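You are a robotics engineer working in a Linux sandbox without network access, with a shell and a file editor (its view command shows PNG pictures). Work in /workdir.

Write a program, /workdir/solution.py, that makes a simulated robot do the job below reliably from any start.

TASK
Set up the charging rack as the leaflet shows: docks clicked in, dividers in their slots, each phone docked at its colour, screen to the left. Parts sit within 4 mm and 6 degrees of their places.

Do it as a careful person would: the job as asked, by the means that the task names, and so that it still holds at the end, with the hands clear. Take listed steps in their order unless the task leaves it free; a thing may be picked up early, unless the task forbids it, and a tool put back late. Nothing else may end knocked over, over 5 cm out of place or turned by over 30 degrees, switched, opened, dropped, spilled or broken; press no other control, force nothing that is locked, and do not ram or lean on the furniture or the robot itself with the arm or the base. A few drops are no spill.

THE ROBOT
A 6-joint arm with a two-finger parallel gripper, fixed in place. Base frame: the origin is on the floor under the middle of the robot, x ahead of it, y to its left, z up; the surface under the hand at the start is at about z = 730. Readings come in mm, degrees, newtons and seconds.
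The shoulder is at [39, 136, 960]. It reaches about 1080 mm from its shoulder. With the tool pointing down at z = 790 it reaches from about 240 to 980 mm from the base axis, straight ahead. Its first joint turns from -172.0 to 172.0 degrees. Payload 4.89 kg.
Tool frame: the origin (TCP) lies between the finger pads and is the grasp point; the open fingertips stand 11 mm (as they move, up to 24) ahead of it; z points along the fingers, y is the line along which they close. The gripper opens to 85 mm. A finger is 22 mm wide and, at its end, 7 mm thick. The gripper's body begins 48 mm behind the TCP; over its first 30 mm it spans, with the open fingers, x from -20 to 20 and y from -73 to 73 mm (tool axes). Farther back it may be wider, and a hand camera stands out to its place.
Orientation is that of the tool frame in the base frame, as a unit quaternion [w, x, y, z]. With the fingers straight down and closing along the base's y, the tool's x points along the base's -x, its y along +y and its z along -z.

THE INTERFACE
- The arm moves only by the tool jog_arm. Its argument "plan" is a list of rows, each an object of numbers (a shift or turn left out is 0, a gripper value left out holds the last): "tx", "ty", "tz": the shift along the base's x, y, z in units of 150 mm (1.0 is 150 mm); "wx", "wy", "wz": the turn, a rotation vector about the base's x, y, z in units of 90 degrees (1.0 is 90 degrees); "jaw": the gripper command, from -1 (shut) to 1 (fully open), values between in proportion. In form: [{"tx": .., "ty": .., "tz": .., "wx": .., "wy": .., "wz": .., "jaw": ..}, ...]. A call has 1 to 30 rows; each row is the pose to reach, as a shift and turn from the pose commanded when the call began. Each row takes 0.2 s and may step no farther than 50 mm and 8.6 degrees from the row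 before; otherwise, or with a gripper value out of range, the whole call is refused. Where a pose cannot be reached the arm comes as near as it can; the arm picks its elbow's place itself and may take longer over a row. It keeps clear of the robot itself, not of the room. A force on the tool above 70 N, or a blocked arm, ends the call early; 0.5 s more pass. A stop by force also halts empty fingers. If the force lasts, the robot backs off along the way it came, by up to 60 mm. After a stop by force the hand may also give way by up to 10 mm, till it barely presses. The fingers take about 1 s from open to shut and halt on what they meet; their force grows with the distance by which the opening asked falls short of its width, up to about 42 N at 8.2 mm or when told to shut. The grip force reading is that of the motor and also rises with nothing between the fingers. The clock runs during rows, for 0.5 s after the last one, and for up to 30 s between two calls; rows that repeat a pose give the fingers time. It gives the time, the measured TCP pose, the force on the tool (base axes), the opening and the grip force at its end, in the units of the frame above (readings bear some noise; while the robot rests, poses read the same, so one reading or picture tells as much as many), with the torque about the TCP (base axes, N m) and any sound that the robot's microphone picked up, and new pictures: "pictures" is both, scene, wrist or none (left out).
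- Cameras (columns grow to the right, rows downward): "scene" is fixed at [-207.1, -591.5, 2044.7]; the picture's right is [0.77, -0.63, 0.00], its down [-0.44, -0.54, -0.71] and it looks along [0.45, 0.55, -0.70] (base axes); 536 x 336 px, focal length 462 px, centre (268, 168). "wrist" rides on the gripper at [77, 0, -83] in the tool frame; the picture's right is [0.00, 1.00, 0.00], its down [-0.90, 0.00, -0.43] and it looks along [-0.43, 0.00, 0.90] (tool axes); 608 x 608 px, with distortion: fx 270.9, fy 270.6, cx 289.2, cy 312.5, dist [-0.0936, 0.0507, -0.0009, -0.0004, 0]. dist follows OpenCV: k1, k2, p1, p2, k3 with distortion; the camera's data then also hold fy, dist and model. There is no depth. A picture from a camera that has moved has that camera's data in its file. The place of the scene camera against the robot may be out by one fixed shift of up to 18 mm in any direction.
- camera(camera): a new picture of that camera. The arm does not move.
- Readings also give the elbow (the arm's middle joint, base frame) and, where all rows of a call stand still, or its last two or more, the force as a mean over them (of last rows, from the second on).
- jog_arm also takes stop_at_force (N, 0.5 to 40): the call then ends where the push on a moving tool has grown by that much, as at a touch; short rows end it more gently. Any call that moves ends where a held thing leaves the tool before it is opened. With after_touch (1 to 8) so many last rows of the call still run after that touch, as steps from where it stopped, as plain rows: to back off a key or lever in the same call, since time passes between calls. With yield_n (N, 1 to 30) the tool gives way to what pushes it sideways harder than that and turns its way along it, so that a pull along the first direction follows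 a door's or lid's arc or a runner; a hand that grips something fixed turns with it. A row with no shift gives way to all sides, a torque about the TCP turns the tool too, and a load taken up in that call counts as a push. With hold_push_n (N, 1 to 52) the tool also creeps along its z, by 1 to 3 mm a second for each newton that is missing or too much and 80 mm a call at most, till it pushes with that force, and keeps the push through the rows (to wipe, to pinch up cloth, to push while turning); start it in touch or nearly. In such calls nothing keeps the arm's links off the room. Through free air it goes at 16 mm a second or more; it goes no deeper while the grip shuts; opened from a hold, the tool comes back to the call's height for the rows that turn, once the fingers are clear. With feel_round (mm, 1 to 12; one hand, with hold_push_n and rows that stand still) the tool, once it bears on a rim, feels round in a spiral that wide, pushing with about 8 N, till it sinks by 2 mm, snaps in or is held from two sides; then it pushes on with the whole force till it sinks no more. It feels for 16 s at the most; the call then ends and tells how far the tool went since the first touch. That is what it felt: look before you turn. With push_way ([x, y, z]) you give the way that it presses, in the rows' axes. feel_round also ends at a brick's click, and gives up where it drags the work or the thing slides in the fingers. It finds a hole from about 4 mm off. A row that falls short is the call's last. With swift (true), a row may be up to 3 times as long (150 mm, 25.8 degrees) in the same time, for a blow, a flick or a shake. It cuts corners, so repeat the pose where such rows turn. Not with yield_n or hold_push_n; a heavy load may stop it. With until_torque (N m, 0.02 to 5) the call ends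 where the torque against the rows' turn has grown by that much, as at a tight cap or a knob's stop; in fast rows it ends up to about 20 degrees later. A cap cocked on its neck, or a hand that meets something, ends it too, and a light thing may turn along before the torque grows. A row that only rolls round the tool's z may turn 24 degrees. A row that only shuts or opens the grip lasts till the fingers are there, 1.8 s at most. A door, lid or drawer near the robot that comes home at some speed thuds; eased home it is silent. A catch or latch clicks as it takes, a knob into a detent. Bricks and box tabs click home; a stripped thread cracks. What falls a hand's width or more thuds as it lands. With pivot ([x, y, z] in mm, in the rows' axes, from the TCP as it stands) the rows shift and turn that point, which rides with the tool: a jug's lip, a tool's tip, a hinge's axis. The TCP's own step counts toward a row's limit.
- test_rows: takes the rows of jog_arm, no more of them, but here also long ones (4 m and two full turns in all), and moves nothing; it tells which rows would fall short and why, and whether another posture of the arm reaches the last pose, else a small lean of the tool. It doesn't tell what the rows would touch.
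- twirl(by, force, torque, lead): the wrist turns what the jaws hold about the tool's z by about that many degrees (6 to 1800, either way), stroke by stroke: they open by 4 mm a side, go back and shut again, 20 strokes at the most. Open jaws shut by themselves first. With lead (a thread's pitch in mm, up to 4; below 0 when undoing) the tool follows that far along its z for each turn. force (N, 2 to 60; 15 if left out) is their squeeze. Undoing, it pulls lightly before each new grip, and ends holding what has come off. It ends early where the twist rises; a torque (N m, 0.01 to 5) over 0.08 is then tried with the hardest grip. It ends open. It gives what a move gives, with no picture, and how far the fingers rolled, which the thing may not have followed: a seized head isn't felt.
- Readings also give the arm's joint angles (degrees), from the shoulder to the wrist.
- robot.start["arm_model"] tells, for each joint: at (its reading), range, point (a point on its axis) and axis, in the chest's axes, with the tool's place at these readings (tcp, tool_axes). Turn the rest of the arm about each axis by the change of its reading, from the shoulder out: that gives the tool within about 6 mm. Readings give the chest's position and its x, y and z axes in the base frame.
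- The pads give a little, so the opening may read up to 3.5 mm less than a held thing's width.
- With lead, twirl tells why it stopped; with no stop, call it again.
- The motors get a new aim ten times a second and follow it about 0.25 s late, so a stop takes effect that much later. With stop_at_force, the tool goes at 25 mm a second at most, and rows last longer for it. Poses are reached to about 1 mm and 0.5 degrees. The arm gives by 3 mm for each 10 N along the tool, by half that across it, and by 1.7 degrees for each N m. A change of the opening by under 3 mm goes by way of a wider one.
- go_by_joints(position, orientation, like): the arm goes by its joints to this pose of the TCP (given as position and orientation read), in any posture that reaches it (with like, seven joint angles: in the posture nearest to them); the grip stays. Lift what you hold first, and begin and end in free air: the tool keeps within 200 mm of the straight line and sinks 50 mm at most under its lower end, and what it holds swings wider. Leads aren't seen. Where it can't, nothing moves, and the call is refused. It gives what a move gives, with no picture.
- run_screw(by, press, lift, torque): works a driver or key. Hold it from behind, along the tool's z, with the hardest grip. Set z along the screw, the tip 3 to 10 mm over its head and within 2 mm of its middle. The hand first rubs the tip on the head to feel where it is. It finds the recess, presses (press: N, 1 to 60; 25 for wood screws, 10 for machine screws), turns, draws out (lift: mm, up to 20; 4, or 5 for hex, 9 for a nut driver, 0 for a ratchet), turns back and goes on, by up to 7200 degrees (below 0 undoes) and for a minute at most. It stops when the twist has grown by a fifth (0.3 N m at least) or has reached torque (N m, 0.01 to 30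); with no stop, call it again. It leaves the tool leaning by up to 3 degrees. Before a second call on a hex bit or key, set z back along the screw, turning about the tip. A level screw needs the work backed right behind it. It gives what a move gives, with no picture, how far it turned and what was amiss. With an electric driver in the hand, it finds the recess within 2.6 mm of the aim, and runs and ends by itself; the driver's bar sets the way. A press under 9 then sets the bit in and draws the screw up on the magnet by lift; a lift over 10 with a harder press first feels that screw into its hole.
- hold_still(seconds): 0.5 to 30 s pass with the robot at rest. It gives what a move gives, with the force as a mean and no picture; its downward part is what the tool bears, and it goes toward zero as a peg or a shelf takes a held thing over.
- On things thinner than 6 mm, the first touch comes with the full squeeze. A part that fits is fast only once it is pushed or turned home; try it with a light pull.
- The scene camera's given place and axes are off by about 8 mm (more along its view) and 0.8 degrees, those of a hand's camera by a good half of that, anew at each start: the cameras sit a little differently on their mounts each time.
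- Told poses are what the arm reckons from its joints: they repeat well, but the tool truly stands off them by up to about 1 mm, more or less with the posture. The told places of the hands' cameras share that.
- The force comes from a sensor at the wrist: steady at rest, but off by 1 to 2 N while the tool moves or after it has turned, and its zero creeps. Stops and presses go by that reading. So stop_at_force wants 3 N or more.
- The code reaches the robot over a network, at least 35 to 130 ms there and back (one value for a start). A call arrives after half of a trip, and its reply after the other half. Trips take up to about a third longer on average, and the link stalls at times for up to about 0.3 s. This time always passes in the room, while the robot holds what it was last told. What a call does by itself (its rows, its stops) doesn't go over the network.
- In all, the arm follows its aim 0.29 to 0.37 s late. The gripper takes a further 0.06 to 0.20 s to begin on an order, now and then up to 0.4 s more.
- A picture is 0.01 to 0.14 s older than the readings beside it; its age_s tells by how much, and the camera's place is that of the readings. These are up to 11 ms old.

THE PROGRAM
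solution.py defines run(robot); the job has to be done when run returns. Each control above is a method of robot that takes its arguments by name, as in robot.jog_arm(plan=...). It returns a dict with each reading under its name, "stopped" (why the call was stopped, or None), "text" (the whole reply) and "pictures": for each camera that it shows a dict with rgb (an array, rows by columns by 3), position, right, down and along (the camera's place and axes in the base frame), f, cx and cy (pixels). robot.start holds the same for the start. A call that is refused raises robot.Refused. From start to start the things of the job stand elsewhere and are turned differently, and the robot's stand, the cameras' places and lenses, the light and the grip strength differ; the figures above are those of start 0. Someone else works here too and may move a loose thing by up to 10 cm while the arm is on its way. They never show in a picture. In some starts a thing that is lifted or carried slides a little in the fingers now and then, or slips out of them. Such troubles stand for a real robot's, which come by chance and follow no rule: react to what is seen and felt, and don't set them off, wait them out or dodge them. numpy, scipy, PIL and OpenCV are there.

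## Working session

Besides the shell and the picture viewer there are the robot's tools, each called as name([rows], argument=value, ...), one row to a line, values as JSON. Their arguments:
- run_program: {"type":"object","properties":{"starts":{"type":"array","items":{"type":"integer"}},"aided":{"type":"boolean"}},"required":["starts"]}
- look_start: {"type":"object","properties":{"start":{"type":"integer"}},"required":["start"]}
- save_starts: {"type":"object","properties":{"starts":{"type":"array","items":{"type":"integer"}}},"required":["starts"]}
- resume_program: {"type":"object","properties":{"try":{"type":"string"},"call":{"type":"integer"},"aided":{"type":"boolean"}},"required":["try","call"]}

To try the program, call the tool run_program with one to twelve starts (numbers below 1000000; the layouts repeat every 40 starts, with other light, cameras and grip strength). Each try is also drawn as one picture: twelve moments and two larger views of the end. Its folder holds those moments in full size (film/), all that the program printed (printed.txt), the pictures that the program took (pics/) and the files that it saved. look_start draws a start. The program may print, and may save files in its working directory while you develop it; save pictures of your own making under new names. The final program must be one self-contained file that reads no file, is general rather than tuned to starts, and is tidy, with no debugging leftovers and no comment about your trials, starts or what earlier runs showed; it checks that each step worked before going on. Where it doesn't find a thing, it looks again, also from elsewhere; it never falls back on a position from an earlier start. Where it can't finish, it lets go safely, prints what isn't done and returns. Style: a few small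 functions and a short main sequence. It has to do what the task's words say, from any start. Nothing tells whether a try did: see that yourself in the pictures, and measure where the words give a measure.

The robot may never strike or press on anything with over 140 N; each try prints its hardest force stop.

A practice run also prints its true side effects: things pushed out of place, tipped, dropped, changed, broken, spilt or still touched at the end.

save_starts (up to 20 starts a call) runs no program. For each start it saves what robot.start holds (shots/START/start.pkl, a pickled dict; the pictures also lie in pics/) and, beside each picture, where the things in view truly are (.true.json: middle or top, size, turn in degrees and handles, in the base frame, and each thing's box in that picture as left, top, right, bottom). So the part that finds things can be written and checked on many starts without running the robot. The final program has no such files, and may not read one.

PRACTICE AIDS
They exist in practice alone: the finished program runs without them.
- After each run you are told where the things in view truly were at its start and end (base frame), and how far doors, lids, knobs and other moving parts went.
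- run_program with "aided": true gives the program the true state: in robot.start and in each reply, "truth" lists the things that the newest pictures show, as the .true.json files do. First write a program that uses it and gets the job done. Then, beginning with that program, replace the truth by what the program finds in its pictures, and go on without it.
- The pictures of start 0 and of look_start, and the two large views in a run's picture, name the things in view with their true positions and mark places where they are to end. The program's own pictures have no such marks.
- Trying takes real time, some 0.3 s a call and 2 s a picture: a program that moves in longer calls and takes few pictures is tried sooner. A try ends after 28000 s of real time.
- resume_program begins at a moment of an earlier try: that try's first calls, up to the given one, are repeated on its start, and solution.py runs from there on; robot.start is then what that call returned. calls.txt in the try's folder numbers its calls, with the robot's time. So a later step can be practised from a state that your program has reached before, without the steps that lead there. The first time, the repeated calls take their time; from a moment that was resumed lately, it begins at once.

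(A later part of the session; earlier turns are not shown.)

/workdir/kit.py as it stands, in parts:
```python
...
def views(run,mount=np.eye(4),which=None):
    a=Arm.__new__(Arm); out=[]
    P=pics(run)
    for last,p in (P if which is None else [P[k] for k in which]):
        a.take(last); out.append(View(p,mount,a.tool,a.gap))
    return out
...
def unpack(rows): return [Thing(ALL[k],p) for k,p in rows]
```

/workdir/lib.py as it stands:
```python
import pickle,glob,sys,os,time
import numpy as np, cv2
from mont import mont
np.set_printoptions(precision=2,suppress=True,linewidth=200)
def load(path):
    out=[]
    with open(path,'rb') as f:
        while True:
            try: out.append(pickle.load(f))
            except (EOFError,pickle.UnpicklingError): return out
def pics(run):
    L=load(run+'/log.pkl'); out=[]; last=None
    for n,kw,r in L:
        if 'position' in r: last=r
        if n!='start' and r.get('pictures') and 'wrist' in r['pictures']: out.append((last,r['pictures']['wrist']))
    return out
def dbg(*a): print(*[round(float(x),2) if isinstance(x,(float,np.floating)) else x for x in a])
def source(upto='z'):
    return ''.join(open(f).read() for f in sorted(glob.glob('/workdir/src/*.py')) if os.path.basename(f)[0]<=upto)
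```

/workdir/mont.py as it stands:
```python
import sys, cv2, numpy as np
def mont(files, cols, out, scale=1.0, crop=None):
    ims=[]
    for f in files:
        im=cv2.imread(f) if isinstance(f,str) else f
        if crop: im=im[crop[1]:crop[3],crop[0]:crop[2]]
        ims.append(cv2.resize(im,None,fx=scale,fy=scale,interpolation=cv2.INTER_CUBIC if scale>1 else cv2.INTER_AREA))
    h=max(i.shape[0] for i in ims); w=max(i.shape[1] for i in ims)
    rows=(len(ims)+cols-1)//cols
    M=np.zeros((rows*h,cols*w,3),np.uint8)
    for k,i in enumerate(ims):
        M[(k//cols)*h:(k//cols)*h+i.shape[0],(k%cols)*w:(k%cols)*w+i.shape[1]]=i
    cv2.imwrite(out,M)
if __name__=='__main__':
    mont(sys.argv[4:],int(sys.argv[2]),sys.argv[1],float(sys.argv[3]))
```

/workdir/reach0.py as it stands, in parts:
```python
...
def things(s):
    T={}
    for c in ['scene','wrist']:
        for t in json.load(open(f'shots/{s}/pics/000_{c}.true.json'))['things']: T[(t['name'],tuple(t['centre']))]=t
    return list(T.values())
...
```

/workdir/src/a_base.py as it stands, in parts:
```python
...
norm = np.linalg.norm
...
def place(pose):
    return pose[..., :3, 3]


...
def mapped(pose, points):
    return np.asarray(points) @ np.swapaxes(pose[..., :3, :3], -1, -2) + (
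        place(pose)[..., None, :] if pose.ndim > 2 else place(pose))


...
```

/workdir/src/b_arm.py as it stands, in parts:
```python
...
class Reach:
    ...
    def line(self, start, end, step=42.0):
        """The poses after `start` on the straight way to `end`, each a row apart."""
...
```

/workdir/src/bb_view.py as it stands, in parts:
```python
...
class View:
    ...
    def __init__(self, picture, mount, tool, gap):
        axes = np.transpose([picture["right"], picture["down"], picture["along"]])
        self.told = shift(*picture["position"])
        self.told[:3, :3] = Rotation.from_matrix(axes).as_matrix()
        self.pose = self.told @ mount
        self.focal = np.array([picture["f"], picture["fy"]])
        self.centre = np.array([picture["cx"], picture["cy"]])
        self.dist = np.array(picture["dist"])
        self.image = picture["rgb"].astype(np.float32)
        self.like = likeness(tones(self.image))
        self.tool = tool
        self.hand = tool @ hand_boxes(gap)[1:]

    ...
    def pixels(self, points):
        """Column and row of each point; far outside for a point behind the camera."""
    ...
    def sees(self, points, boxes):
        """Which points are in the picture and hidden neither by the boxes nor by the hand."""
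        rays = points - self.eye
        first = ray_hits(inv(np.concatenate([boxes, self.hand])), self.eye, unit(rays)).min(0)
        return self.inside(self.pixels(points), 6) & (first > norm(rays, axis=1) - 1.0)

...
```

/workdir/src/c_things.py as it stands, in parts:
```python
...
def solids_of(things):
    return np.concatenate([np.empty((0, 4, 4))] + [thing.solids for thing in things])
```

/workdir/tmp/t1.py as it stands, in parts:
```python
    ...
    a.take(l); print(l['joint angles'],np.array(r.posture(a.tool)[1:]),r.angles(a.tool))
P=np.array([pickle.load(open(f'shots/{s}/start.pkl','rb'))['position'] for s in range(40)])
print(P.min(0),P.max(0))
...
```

View /workdir/start0/pics/000_scene.png

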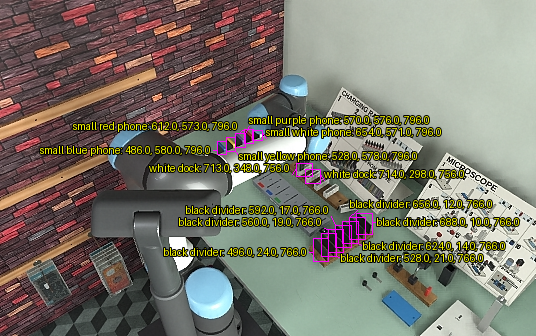

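View /workdir/start0/pics/000_wrist.png

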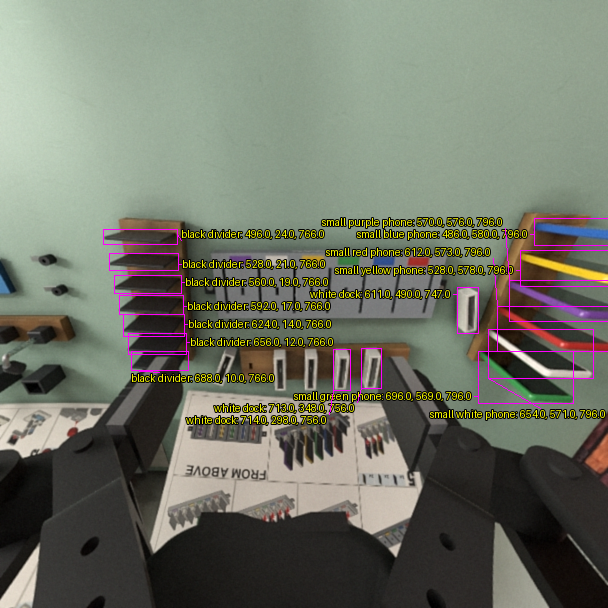

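```bash
cd /workdir && cat > tmp/lay.py <<'E'
from reach0 import things
import numpy as np
names=set()
for s in range(40):
    T=things(s)
    names|={t['name'] for t in T}
    f=lambda k:[t for t in T if k in t['name']]
    ph=f('phone'); dv=f('divider'); dk=f('dock')
    print(s,'ph',np.mean([t['centre'][:2] for t in ph],0).round(),ph[0]['yaw'],'dv',np.mean([t['centre'][:2] for t in dv],0).round(),dv[0]['yaw'],'dk',[(int(t['centre'][0]),int(t['centre'][1]),int(t['yaw']),int(t['tilt'])) for t in dk if t['tilt']>3 or abs(t['centre'][2]-756)>2], [ (int(t['centre'][0]),int(t['centre'][1]),int(t['yaw'])) for t in dk if not(t['tilt']>3 or abs(t['centre'][2]-756)>2)][:1])
print(names)
print(things(0)[0])
E
./py tmp/lay.py; ls runs/008_start0 runs/010_start82; cat runs/008_start0/calls.txt | head -60
```

```text
0 ph [591. 574.] -3.0 dv [592.  17.] -4.0 dk [(611, 490, -75, 0)] [(713, 348, -89)]
1 ph [562. 531.] -5.0 dv [563. -72.] 14.0 dk [(621, 437, 83, 0)] [(701, 290, -100)]
2 ph [780. 577.] 21.0 dv [657.  22.] 0.0 dk [(821, 403, -40, 24)] [(808, 313, -82)]
3 ph [678. 690.] -5.0 dv [769.  88.] 26.0 dk [(815, 592, -4, 0)] [(786, 480, -91)]
4 ph [650. 638.] -7.0 dv [717.  23.] -4.0 dk [(798, 502, 129, 0)] [(780, 353, -79)]
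5 ph [565. 617.] 16.0 dv [685.  57.] 19.0 dk [] [(762, 477, -103)]
6 ph [643. 626.] 31.0 dv [687.  43.] -9.0 dk [(861, 621, -120, 90)] [(837, 506, -93)]
7 ph [672. 568.] 6.0 dv [586. -27.] 2.0 dk [(744, 477, 57, 0)] [(710, 306, -86)]
8 ph [606. 619.] -12.0 dv [573.  36.] -2.0 dk [(746, 479, 117, 0)] [(698, 330, -79)]
9 ph [597. 622.] -24.0 dv [669.   6.] -10.0 dk [(707, 494, 70, 0)] [(673, 366, -92)]
10 ph [742. 610.] -4.0 dv [756.  33.] -4.0 dk [(751, 539, -54, 90)] [(792, 446, -77)]
11 ph [703. 582.] 3.0 dv [795.  48.] 1.0 dk [(778, 492, 69, 27)] [(804, 413, -73)]
12 ph [607. 652.] 17.0 dv [619.  81.] -12.0 dk [(682, 537, 101, 0)] [(682, 438, -87)]
13 ph [728. 604.] -2.0 dv [676.   6.] -14.0 dk [(777, 482, -48, 0)] [(778, 369, -85)]
14 ph [572. 519.] -25.0 dv [533. -25.] 1.0 dk [] [(710, 360, -88)]
15 ph [639. 661.] 0.0 dv [559. 112.] 29.0 dk [(725, 558, -45, 0)] [(742, 408, -82)]
16 ph [747. 557.] -9.0 dv [759. -46.] 1.0 dk [] [(753, 463, -80)]
17 ph [741. 532.] 28.0 dv [738. -65.] 4.0 dk [(843, 385, -61, 0)] [(810, 295, -90)]
18 ph [658. 656.] -22.0 dv [680.  45.] -5.0 dk [(741, 556, -91, 90)] [(760, 445, -90)]
19 ph [816. 538.] 5.0 dv [820.  13.] -1.0 dk [(882, 445, 127, 0)] [(837, 328, -95)]
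20 ph [748. 526.] -13.0 dv [817. -81.] -24.0 dk [(859, 362, 25, 25)] [(848, 282, -94)]
21 ph [658. 653.] 4.0 dv [648.  61.] 21.0 dk [] [(779, 574, -88)]
22 ph [780. 554.] 3.0 dv [760. -23.] 13.0 dk [(831, 480, 77, 0)] [(791, 354, -86)]
23 ph [737. 625.] 26.0 dv [690.  96.] 21.0 dk [] [(897, 477, -93)]
24 ph [586. 690.] 31.0 dv [664.  81.] 25.0 dk [(729, 541, -32, 22)] [(717, 453, -84)]
25 ph [657. 640.] 31.0 dv [754.  22.] -10.0 dk [(829, 525, 73, 90)] [(807, 433, -90)]
26 ph [736. 610.] -13.0 dv [772.  22.] -28.0 dk [(775, 476, 145, 0)] [(848, 392, -84)]
27 ph [572. 690.] 9.0 dv [654.  98.] 8.0 dk [(609, 593, 91, 0)] [(704, 424, -73)]
28 ph [668. 577.] -11.0 dv [654.  92.] 6.0 dk [(758, 480, 103, 0)] [(719, 379, -88)]
29 ph [542. 611.] -16.0 dv [662.   7.] -9.0 dk [(725, 537, -123, 0)] [(681, 416, -91)]
30 ph [564. 595.] -21.0 dv [610. -31.] -12.0 dk [(666, 410, 32, 20)] [(704, 327, -78)]
31 ph [645. 682.] 25.0 dv [760. 118.] 14.0 dk [(840, 612, -162, 23)] [(829, 529, -84)]
32 ph [666. 656.] 14.0 dv [742. 112.] -3.0 dk [(786, 453, -31, 0)] [(865, 455, -96)]
33 ph [700. 565.] -3.0 dv [710.   9.] -9.0 dk [(764, 425, 89, 26)] [(722, 456, -91)]
34 ph [600. 566.] -12.0 dv [557. -28.] 11.0 dk [(752, 402, 60, 0)] [(740, 267, -109)]
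35 ph [653. 550.] 20.0 dv [644. -40.] -21.0 dk [(759, 439, -90, 0)] [(760, 345, -90)]
36 ph [564. 701.] 22.0 dv [679.  57.] -13.0 dk [(696, 564, -159, 20)] [(708, 472, -96)]
37 ph [653. 682.] -5.0 dv [672. 124.] 15.0 dk [(789, 584, 158, 0), (897, 577, 1, 90)] [(837, 509, -94)]
38 ph [653. 638.] -23.0 dv [685.  73.] 17.0 dk [] [(799, 521, -94)]
39 ph [706. 624.] -15.0 dv [559.  28.] -2.0 dk [(747, 481, 30, 0)] [(668, 401, -90)]
{'small green phone', 'white dock', 'small purple phone', 'black divider', 'small white phone', 'small blue phone', 'small red phone', 'small yellow phone'}
{'name': 'black divider', 'centre': [496.0, 24.0, 766.0], 'size': [4.0, 70.0, 62.0], 'yaw': -4.0, 'tilt': 0, 'foot_top_z': [735.0, 797.0], 'box': [103, 229, 177, 244]}
runs/008_start0:
calls.txt
film
film.png
full.txt
log.pkl
pics
printed.txt
solution.py

runs/010_start82:
calls.txt
debug.txt
film
film.png
log.pkl
pics
printed.txt
solution.py
truth.pkl
1 2.7 s jog_arm
2 4.2 s jog_arm
3 5.5 s jog_arm
4 7.0 s jog_arm
5 8.5 s jog_arm
6 10.4 s jog_arm
7 11.7 s jog_arm
8 13.0 s jog_arm
9 14.9 s jog_arm
10 16.4 s jog_arm
11 17.7 s jog_arm
12 19.0 s jog_arm
13 20.9 s jog_arm
14 22.2 s jog_arm
15 23.5 s jog_arm
16 24.8 s jog_arm
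17 26.4 s jog_arm
18 27.6 s jog_arm
19 28.9 s jog_arm
20 30.3 s jog_arm
21 32.0 s jog_arm
22 33.3 s jog_arm
23 34.6 s jog_arm
24 35.9 s jog_arm
25 37.6 s jog_arm
26 39.1 s jog_arm
27 40.4 s jog_arm
28 41.7 s jog_arm
29 43.4 s jog_arm
30 44.6 s jog_arm
31 46.0 s jog_arm
32 47.2 s jog_arm
33 49.0 s jog_arm
34 50.2 s jog_arm
35 51.6 s jog_arm
36 52.9 s jog_arm
37 54.4 s jog_arm
38 55.7 s jog_arm
39 57.0 s jog_arm
40 58.3 s jog_arm
41 60.0 s jog_arm
42 61.5 s jog_arm
43 62.8 s jog_arm
44 64.1 s jog_arm
45 65.8 s jog_arm
46 67.3 s jog_arm
47 68.5 s jog_arm
48 69.8 s jog_arm
49 71.4 s jog_arm
50 72.7 s jog_arm
51 74.0 s jog_arm
52 75.3 s jog_arm
53 77.0 s jog_arm
54 78.3 s jog_arm
55 79.6 s jog_arm
56 80.9 s jog_arm
57 82.3 s jog_arm
58 83.7 s jog_arm
59 84.9 s jog_arm
60 86.2 s jog_arm
```

```bash
cd /workdir && cat > tmp/v.py <<'E'
from kit import *
C=pickle.load(open('tmp/cal.pkl','rb'))
r='runs/010_start117'
V=views(r,C[r][0],(0,1,2,3))
mont([v.image[:420,:,::-1].astype(np.uint8) for v in V],2,'tmp/m.png')
E
./py tmp/v.py
```

```text
(no output)
```

View /workdir/tmp/m.png

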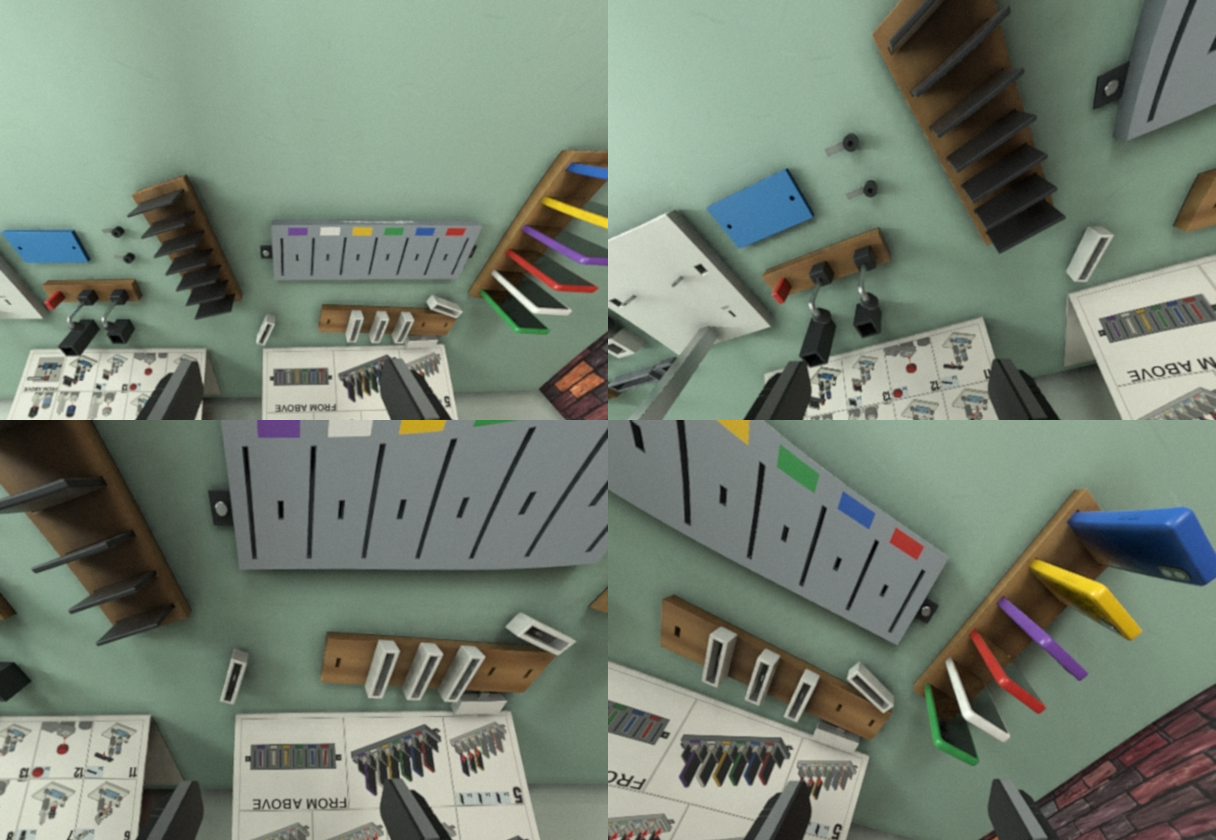

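```bash
cd /workdir && cat > tmp/v.py <<'E'
from kit import *
C=pickle.load(open('tmp/cal.pkl','rb')); K=pickle.load(open('tmp/known.pkl','rb'))
ims=[]
for r in sorted(K)[:12]:
    V=views(r,C[r][0]); known=unpack(K[r])
    ph=[t for t in known if t.shape.kind=='phone']
    for side in (1,-1):
        best=[]
        for v in V:
            for p in ph:
                pts=mapped(p.pose,[[x,side*4.6,z] for x in (-25,0,25) for z in (-40,-20,0,20,40,55)])
                s=v.sees(pts,solids_of(set(known)-{p})).mean(); b=v.eye-place(p.pose)
                best.append((s**2*side*(b@p.pose[:3,1])/norm(b)**3*1e6,v,p))
        sc,v,p=max(best,key=lambda x:x[0])
        g=np.stack(np.meshgrid(np.linspace(-35,35,140)*-side,[side*4.5],np.linspace(68,-68,272),indexing='ij'),-1)[:,0].transpose(1,0,2)
        px=v.pixels(mapped(p.pose,g.reshape(-1,3)).reshape(g.shape)).astype(np.float32)
        im=cv2.remap(v.image,px[...,0],px[...,1],cv2.INTER_CUBIC)
        ims.append((side,sc,np.clip(255*(np.clip(im,0,255)/255)**0.7,0,255)[...,::-1].astype(np.uint8)))
out=[]
for side in (1,-1): out+=[i[2] for i in sorted([i for i in ims if i[0]==side],key=lambda i:-i[1])[:8]]
mont(out,8,'tmp/m.png')
E
./py tmp/v.py
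```

```text
(no output)
```

View /workdir/tmp/m.png

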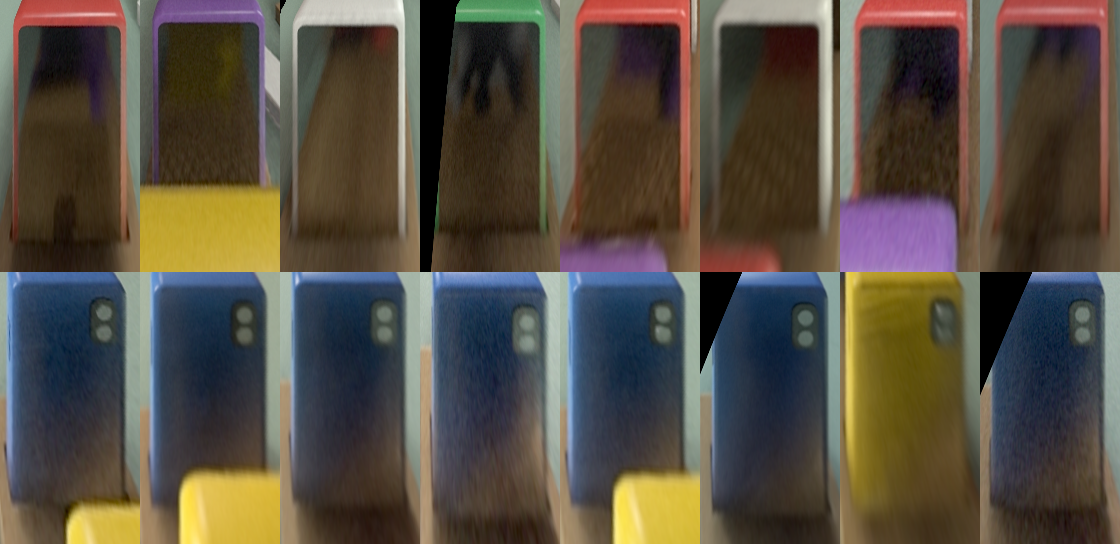

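```bash
cd /workdir && cat > tmp/v.py <<'E'
from kit import *
ims=[]
for s in (0,3,6,14,17,19,23,27,36):
    st=pickle.load(open(f'shots/{s}/start.pkl','rb')); p=st['pictures']['scene']
    xs=np.arange(1300,100,-4.);ys=np.arange(1200,-700,-4.)
    g=np.stack(np.meshgrid(xs,ys,[730.],indexing='ij'),-1)[:,:,0]-p['position']
    z=g@p['along']; u=g@p['right']/z*p['f']+p['cx']; v=g@p['down']/z*p['f']+p['cy']
    im=cv2.remap(p['rgb'][...,::-1].copy(),u.astype(np.float32),v.astype(np.float32),cv2.INTER_CUBIC)
    for y in range(-600,1201,200):
        c=(1200-y)//4; cv2.line(im,(c,285),(c,300),(0,0,255),1); cv2.putText(im,str(y),(c-12,282),0,0.35,(0,0,255))
    for x in range(200,1301,200):
        c=(1300-x)//4; cv2.line(im,(0,c),(10,c),(0,0,255),1); cv2.putText(im,str(x),(10,c+4),0,0.35,(0,0,255))
    cv2.putText(im,str(s),(440,20),0,0.6,(0,255,255),2)
    ims.append(im)
mont(ims,3,'tmp/m.png')
E
./py tmp/v.py
```

```text
(no output)
```

View /workdir/tmp/m.png

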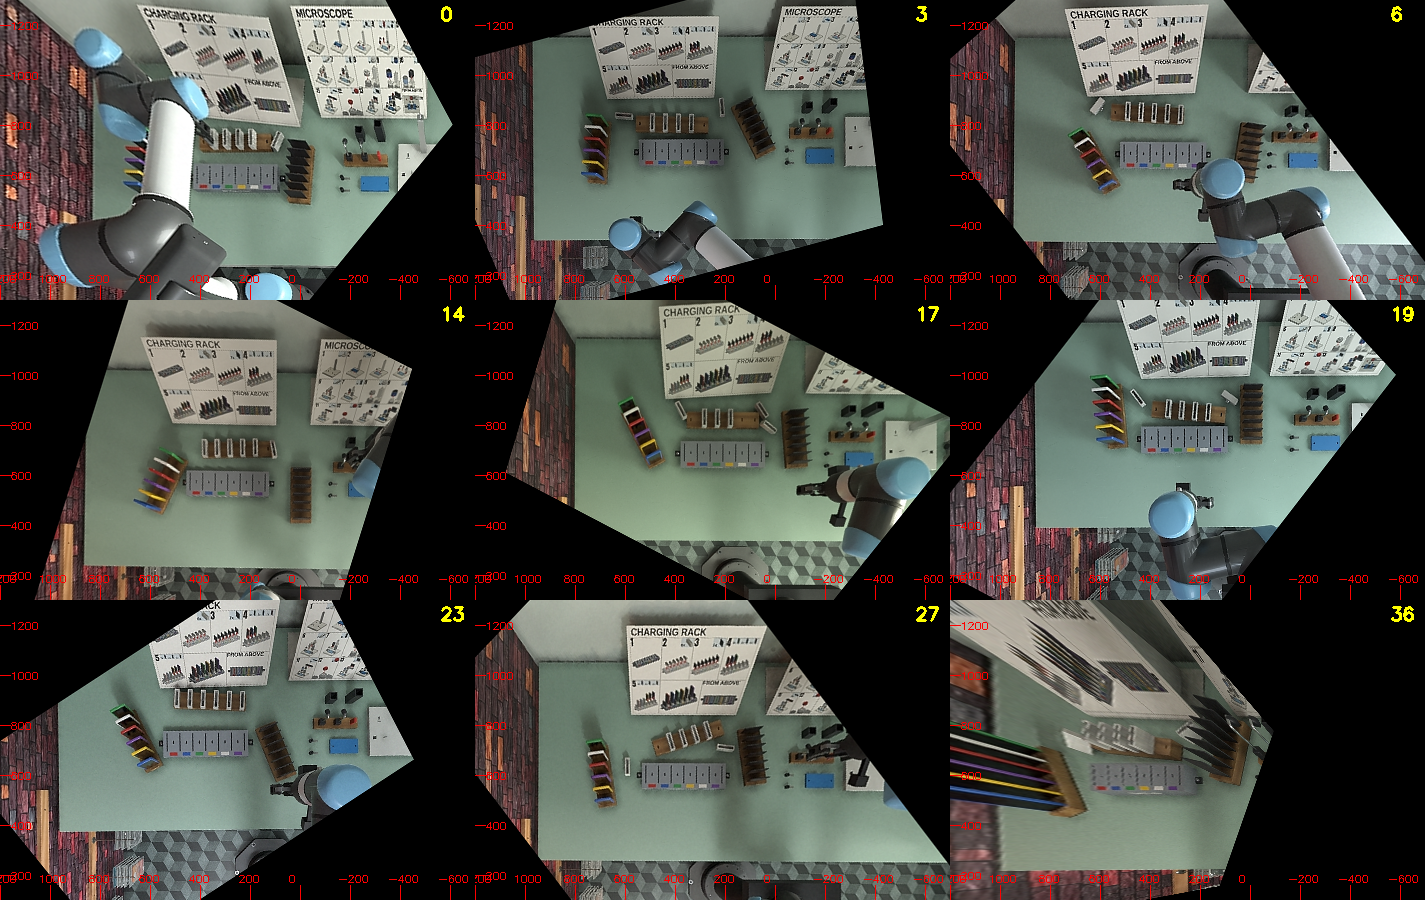

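```bash
cd /workdir && cat runs/008_start0/solution.py | tail -60; head -c 3500 runs/008_start0/full.txt; echo; sed -n 1,60p exp_head.py
```

```text
        rows+= [rows[-1]]*hold
        s.take(s.r.jog_arm(plan=rows,pictures=pic,**kw),tag)
    def by(s,dz,tag='by',pic='none',n=1,dx=0,dy=0,**kw):
        s.take(s.r.jog_arm(plan=[dict(tz=dz/150*k/n,tx=dx/150*k/n,ty=dy/150*k/n) for k in range(1,n+1)],pictures=pic,**kw),tag)
    def grip(s,gap,pic='none'):
        s.take(s.r.jog_arm(plan=[dict(jaw=gap/42.5-1)],pictures=pic),'grip')
def ori(yaw=0,pitch=0):
    return Rot.from_euler('z',yaw,degrees=True).as_matrix()@Rot.from_euler('y',-pitch,degrees=True).as_matrix()@DOWN
import builtins,sys
def run(robot):
    global print
    F=open('full.txt','w')
    print=lambda *a,**k:builtins.print(*a,file=F,flush=True)
    P=lambda *a: builtins.print(*a)
    a=Arm(robot)
    X,Y=580.13,269.42
    def trial(y,zrim,depth,offs,L):
        out=[]
        for dx,dy,yaw,pitch in offs:
            R=ori(yaw,pitch); d=-R[:,2]*L-[0,0,L]
            a.go([X+dx+d[0],y+dy+d[1],zrim+5],R); a.go([X+dx+d[0],y+dy+d[1],zrim+4],R)
            p0=a.p.copy(); f0=np.array(a.last['ft_force'])
            a.go([a.p[0],a.p[1],zrim-depth],step=3,stop_at_force=12)
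            out.append(f"({p0[0]-X-d[0]:.1f},{p0[1]-y-d[1]:.1f},{yaw},{pitch}):{zrim-a.p[2]:.1f}")
            a.go([a.p[0],a.p[1],zrim+6],step=10)
        P(*out)
    O=[(0,0,0,0),(0,1,0,0),(0,-1,0,0),(0,1.5,0,0),(0,-1.5,0,0),(0,2.2,0,0),(0,-2.2,0,0),(0,3,0,0),(1,0,0,0),(-1,0,0,0),(2,0,0,0),(-2,0,0,0),(3,0,0,0),(-3,0,0,0),(0,0,2,0),(0,0,-4,0),(0,0,0,3)]
    a.go([714,298,830],ori(1),gap=36)
    a.go([714,298,776],ori(1)); a.go([714,298,776],ori(1))
    a.grip(0)
    a.go([714,298,830],ori(1))
    a.go([X,Y+25,830],ori(0))
    P('dock');trial(Y+25,788.5,5,O,37)
    a.go([X+2.5,Y+25+2.5,791],ori(0))
    a.take(robot.jog_arm(plan=[dict(tz=0)]*2,hold_push_n=20,feel_round=5),'feel'); P(a.p,a.last['time']-LOG[-2]['time'],a.last['text'].split('\n')[-3:],[k for k in a.last])
    a.grip(32)
    a.go([X,Y+25,870],ori(0))
    a.go([592,17,870],ori(-94),gap=18)
    a.go([592,17,798],ori(-94));a.go([592,17,798],ori(-94))
    a.grip(0)
    a.go([592,17,870],ori(-94))
    a.go([X,Y,870],ori(0))
    P('div');trial(Y,814.5,8,O,63)
    a.go([X+2.5,Y+2.5,817],ori(0))
    a.take(robot.jog_arm(plan=[dict(tz=0)]*2,hold_push_n=15,feel_round=5),'feel'); P(a.p,a.last['time']-LOG[-2]['time'],a.last['text'].split('\n')[-1:])
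    a.grip(16)
    a.go([X,Y,920],ori(0))
    a.go([570,576,920],ori(87),gap=24)
    a.go([570,576,855],ori(87));a.go([570,576,855],ori(87))
    a.grip(0)
    a.go([570,576,930],ori(87))
    a.go([X,Y+25,930],ori(0))
    P('phone');trial(Y+25,896.5,7,O,120)
    a.go([X+2.5,Y+25+2.5,899],ori(0))
    a.take(robot.jog_arm(plan=[dict(tz=0)]*2,hold_push_n=20,feel_round=5),'feel'); P(a.p,a.last['time']-LOG[-2]['time'],a.last['text'].split('\n')[-1:])
    a.grip(24)
    a.go([X,Y+25,950],ori(0),pic='wrist')
    a.go([380,-100,900],ori(-40))
    a.go([330,-150,1000],ori(-40,0),pic='both')
    pickle.dump(LOG,open('log.pkl','wb'))
0 start 0.0 [ 510.4  206.1 1039.3] [0.  0.1 0. ] F [0.0, 0.0, 0.0] T [0.0, 0.0, 0.0] gap 85.2 0.0 
1  2.7 [713.9 298.2 829.5] [ 1.  -0.1 -0. ] F [0.1, -0.3, 0.3] T [0.04, 0.01, 0.01] gap 36.4 0.1 
2  4.2 [714.3 298.  776.1] [1. 0. 0.] F [0.4, 0.1, 0.4] T [-0.01, 0.06, 0.0] gap 36.4 0.1 
3  5.5 [714.3 298.  776.2] [1. 0. 0.] F [0.3, 0.0, 0.6] T [0.0, 0.05, 0.0] gap 36.4 0.0 
4 grip 7.0 [714.3 297.8 776.3] [1. 0. 0.] F [0.2, -0.7, 1.0] T [-0.04, 0.03, 0.01] gap 18.0 42.0 
5  8.5 [713.6 298.4 829.9] [1. 0. 0.] F [0.0, 0.1, -0.3] T [0.0, 0.01, 0.01] gap 18.0 41.7 
6  10.4 [580.1 294.3 830.4] [-0.   0.1 -0.3] F [0.1, 0.4, 0.2] T [-0.05, 0.01, 0.01] gap 18.0 42.1 
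7  11.7 [580.  294.4 793.5] [0.  0.1 0.3] F [0.2, -0.3, 0.3] T [0.03, 0.03, 0.01] gap 18.0 41.6 
8  13.0 [580.  294.2 792.6] [-0.  -0.3  0.1] F [0.1, 0.3, 0.2] T [-0.03, 0.03, 0.02] gap 18.0 41.7 
9  14.9 [580.2 294.4 782.6] [-0.  -0.3  0.1] F [0.4, 0.0, 0.0] T [0.01, 0.05, 0.0] gap 18.0 41.5 
10  16.4 [580.  294.5 794.6] [-0.  -0.3  0.1] F [0.0, -0.3, -0.8] T [0.03, -0.01, -0.01] gap 18.0 41.7 
11  17.7 [580.5 295.2 793.6] [ 0.   0.  -0.3] F [-0.3, -0.1, -0.8] T [0.02, -0.05, 0.0] gap 18.0 41.3 
12  19.0 [579.9 296.  792.5] [0.  0.3 0. ] F [0.4, -0.8, -0.5] T [0.12, 0.04, -0.02] gap 18.0 42.0 
13  20.9 [580.2 295.6 789.1] [0.  0.1 0.3] F [-1.3, 1.3, 11.1] T [-0.06, 0.0, 0.02] gap 18.0 42.0 
14  22.2 [580.3 295.6 789.3] [0.  0.2 0.2] F [-0.2, 0.5, 0.4] T [-0.07, -0.08, 0.02] gap 18.0 41.7 
15  23.5 [579.5 293.2 793.5] [ 0.  -0.1 -0.2] F [-0.3, 0.4, -0.7] T [-0.06, -0.01, 0.0] gap 18.0 41.9 
16  24.8 [580.3 292.9 792.3] [0.  0.3 0.2] F [-0.6, 0.7, -0.6] T [-0.09, -0.07, 0.01] gap 18.0 42.6 
17  26.4 [580.6 292.8 789.4] [0.  0.2 0.2] F [0.5, -0.3, 1.0] T [0.05, 0.02, -0.01] gap 18.0 41.6 ["stopped in row 5: the force on the tool changed by as much as was asked; the commanded pose now lies on the row's line, as far along as the tool got"]
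18  27.6 [580.3 292.9 793.9] [0.  0.3 0.2] F [-0.1, -0.2, 0.1] T [0.01, -0.02, -0.02] gap 18.0 41.9 
19  28.9 [580.  295.8 793.9] [ 0.  -0.1 -0.1] F [0.2, -0.4, 0.3] T [0.04, 0.02, 0.0] gap 18.0 42.2 
20  30.3 [580.1 295.9 791.9] [ 0.  -0.1 -0.1] F [-0.1, -0.1, 0.4] T [0.0, -0.02, 0.0] gap 18.0 41.6 
21  32.0 [580.3 295.9 789.1] [ 0.  -0.1 -0.1] F [-2.4, -0.8, 11.4] T [-0.03, 0.1, 0.02] gap 18.0 41.7 
22  33.3 [580.5 296.  789.3] [ 0.  -0.1 -0.1] F [-0.1, 0.1, 0.6] T [0.0, -0.04, 0.01] gap 18.0 41.2 
23  34.6 [580.1 293.2 793.3] [0.  0.3 0.2] F [0.0, 0.1, -0.8] T [-0.02, 0.0, -0.01] gap 18.0 42.4 
24  35.9 [580.  293.3 792.4] [ 0.  -0.1 -0.1] F [0.1, -0.1, -0.4] T [0.01, 0.01, 0.0] gap 18.0 41.8 
25  37.6 [579.9 293.8 784. ] [-0.  -0.1  0.2] F [-0.1, 3.6, 1.2] T [0.19, 0.0, 0.02] gap 18.0 42.1 
26  39.1 [580.  292.5 793.7] [ 0.  -0.1 -0.1] F [0.0, -0.1, -0.1] T [0.01, 0.0, -0.01] gap 18.0 42.2 
27  40.4 [580.1 297.  794. ] [ 0.  -0.1 -0.1] F [-0.1, -0.2, -0.3] T [0.03, -0.02, 0.01] gap 18.0 42.3 
28  41.7 [580.3 296.9 792.8] [ 0.  -0.1 -0.1] F [0.0, -0.4, -0.2] T [0.05, 0.0, 0.01] gap 18.0 42.3 
29  43.4 [580.5 296.8 789.3] [ 0.  -0.1 -0.1] F [0.3, 0.0, 0.8] T [0.03, 0.01, -0.01] gap 18.0 41.7 ["stopped in row 6: the force on the tool changed by as much as was asked; the commanded pose now lies on the row's line, as far along as the tool got"]
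30  44.6 [580.5 296.9 794.4] [ 0.  -0.1 -0.1] F [0.1, 0.1, -0.4] T [-0.02, 0.01, 0.0] gap 18.0 41.6 
31  46.0 [580.1 292.2 793.1] [ 0.  -0.1 -0.1] F [-0.1, 0.6, -0.1] T [-0.07, 0.01, -0.02] gap 18.0 41.3 
32  47
import numpy as np, pickle, os
from scipy.spatial.transform import Rotation as Rot
DOWN = np.array([[-1,0,0],[0,1,0],[0,0,-1.]])
LOG=[]
np.set_printoptions(precision=1,suppress=True,linewidth=160)
class Arm:
    def __init__(s, robot):
        s.r=robot; s.take(robot.start,'start')
    def take(s,l,tag):
        s.last=l; s.p=np.array(l['position'],float)
        q=l['orientation']; s.R=Rot.from_quat([q[1],q[2],q[3],q[0]]).as_matrix()
        LOG.append(l)
        skip=('time','position','orientation','ft_force','mean force','torque','finger_gap','grasp_force','joint','elbow','chest','pictures')
        ex=[x for x in l['text'].split('\n') if not x.startswith(skip)]
        e=Rot.from_matrix(s.R@DOWN.T).as_euler('ZYX',degrees=True)
        print(len(LOG)-1,tag,l['time'],s.p,e,'F',l['ft_force'],'T',l['torque'],'gap',l['finger_gap'],l['grasp_force'],ex or '')
    def go(s,p,R=None,pic='none',gap=None,step=40,hold=2,tag='',**kw):
        R=s.R if R is None else R
        d=np.array(p,float)-s.p; w=Rot.from_matrix(R@s.R.T).as_rotvec(degrees=True)
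        n=int(max(np.linalg.norm(d)/step,np.linalg.norm(w)/8))+1
        rows=[]
        for k in range(1,n+1):
            t=k/n
            rows.append(dict(tx=d[0]*t/150,ty=d[1]*t/150,tz=d[2]*t/150,wx=w[0]*t/90,wy=w[1]*t/90,wz=w[2]*t/90))
            if gap is not None: rows[-1]['jaw']=gap/42.5-1
        rows+= [rows[-1]]*hold
        s.take(s.r.jog_arm(plan=rows,pictures=pic,**kw),tag)
    def by(s,dz,tag='by',pic='none',n=1,dx=0,dy=0,**kw):
        s.take(s.r.jog_arm(plan=[dict(tz=dz/150*k/n,tx=dx/150*k/n,ty=dy/150*k/n) for k in range(1,n+1)],pictures=pic,**kw),tag)
    def grip(s,gap,pic='none'):
        s.take(s.r.jog_arm(plan=[dict(jaw=gap/42.5-1)],pictures=pic),'grip')
def ori(yaw=0,pitch=0):
    return Rot.from_euler('z',yaw,degrees=True).as_matrix()@Rot.from_euler('y',-pitch,degrees=True).as_matrix()@DOWN
```

```bash
cd /workdir && cat > tmp/v.py <<'E'
from lib import *
import collections
c=collections.Counter()
for r in sorted(glob.glob('runs/00[5-8]*')):
    if not os.path.exists(r+'/log.pkl'): continue
    try: L=load(r+'/log.pkl')
    except Exception as e: print(r,e); continue
    if len(L)==1 and isinstance(L[0],list): L=L[0]
    for e in L:
        rep=[x for x in e if isinstance(x,dict) and 'text' in x]
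        if rep and (rep[0].get('stopped') or rep[0].get('heard')):
            import re
            c[(re.sub(r'[-\d.]+','#',str(rep[0].get('stopped'))),str(rep[0].get('heard')))]+=1; last=rep[0]
for k,v in c.items(): print(v,k)
print({k:v for k,v in last.items() if k not in('pictures','truth')})
E
./py tmp/v.py
```

```text
Traceback (most recent call last):
  File "/workdir/tmp/v.py", line 15, in <module>
    print({k:v for k,v in last.items() if k not in('pictures','truth')})
                          ^^^^
NameError: name 'last' is not defined. Did you mean: 'list'?
```

```bash
cd /workdir && grep -n "feel\|grip" runs/008_start0/full.txt | cut -c1-420; cat runs/00[5-8]*/full.txt runs/00[5-8]*/printed.txt 2>/dev/null | grep -o "\[['\"].*" | sed 's/[0-9]\+/#/g' | sort | uniq -c | sort -rn | cut -c1-400 | head -20
```

```text
5:4 grip 7.0 [714.3 297.8 776.3] [1. 0. 0.] F [0.2, -0.7, 1.0] T [-0.04, 0.03, 0.01] gap 18.0 42.0 
77:76 feel 115.4 [580.1 294.1 779.4] [-0.2  0.1 -0. ] F [-0.2, 0.1, 1.3] T [-0.01, -0.05, 0.01] gap 18.0 41.1 ['the tool went since the first touch: [-1.5, -2.9, -9.8]', 'heard: snap', 'stopped in row 2: it sank and bears again, or is held from two sides; the commanded pose is now the measured one']
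78:77 grip 116.7 [580.1 294.1 779.4] [-0.2  0.1 -0. ] F [-0.7, -0.3, 0.4] T [0.04, -0.08, 0.02] gap 31.9 0.0 
83:82 grip 126.2 [592.3  17.2 798.2] [-94.    0.1  -0.2] F [-1.9, 1.2, 3.7] T [-0.22, -0.04, -0.16] gap 4.0 38.2 
155:154 feel 242.1 [578.7 267.9 802.2] [0.2 0.9 1.1] F [-0.2, 0.4, 1.3] T [-0.05, -0.03, 0.01] gap 4.0 37.5 ['the tool went since the first touch: [-3.7, -4.1, -12.9]', 'stopped in row 2: it sank and bears again, or is held from two sides; the commanded pose is now the measured one']
156:155 grip 243.4 [578.7 267.9 802.2] [0.2 0.9 1.1] F [-0.3, -0.2, 0.0] T [0.01, -0.02, -0.01] gap 16.1 0.1 
161:160 grip 252.7 [570.3 576.4 855. ] [87.3 -0.2  0.2] F [0.7, -1.2, -3.2] T [0.21, 0.11, 0.11] gap 8.8 42.3 
233:232 feel 363.8 [582.6 294.3 879.2] [0. 0. 0.] F [-0.4, 0.5, 0.8] T [-0.07, -0.11, 0.0] gap 8.8 41.6 ['the tool went since the first touch: [0.0, -2.7, -16.9]', 'stopped in row 2: it sank and bears again, or is held from two sides; the commanded pose is now the measured one']
234:233 grip 365.1 [582.6 294.3 879.2] [0. 0. 0.] F [-0.2, 0.4, 0.0] T [-0.05, -0.03, -0.01] gap 24.0 0.0 
     31 ["stopped in row #: the force on the tool changed by as much as was asked; the commanded pose now lies on the row's line, as far along as the tool got"]
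      2 ['stopped in row #: it sank and bears again, or is held from two sides; the commanded pose is now the measured one']
      1 ['the tool went since the first touch: [-#.#, -#.#, -#.#]', 'stopped in row #: it sank and bears again, or is held from two sides; the commanded pose is now the measured one']
      1 ['the tool went since the first touch: [-#.#, -#.#, -#.#]', 'heard: snap', 'stopped in row #: it sank and bears again, or is held from two sides; the commanded pose is now the measured one']
      1 ['the tool went since the first touch: [#.#, -#.#, -#.#]', 'stopped in row #: it sank and bears again, or is held from two sides; the commanded pose is now the measured one']
      1 ['stopped in row #: the held thing left the tool; the commanded pose is now the measured one'] ('black divider', array([#., #., #.]), -#.#, #)
      1 ['heard: snap']
      1 ['chest axes: [[#.#, #.#, #.#], [#.#, #.#, #.#], [#.#, #.#, #.#]]', 'heard: snap', 'stopped in row #: it sank and bears again, or is held from two sides; the commanded pose is now the measured one'] ['stopped', 'text', 'time', 'position', 'orientation', 'ft_force', 'mean force', 'torque', 'finger_gap', 'grasp_force', 'joint angles', 'elbow', "joints allow a turn about the tool's z of", 'th
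      1 ['.link', 'solution.py', 'printed.txt', 'pics']
      1 ["run"](Robot())
      1 ["refused"])
```

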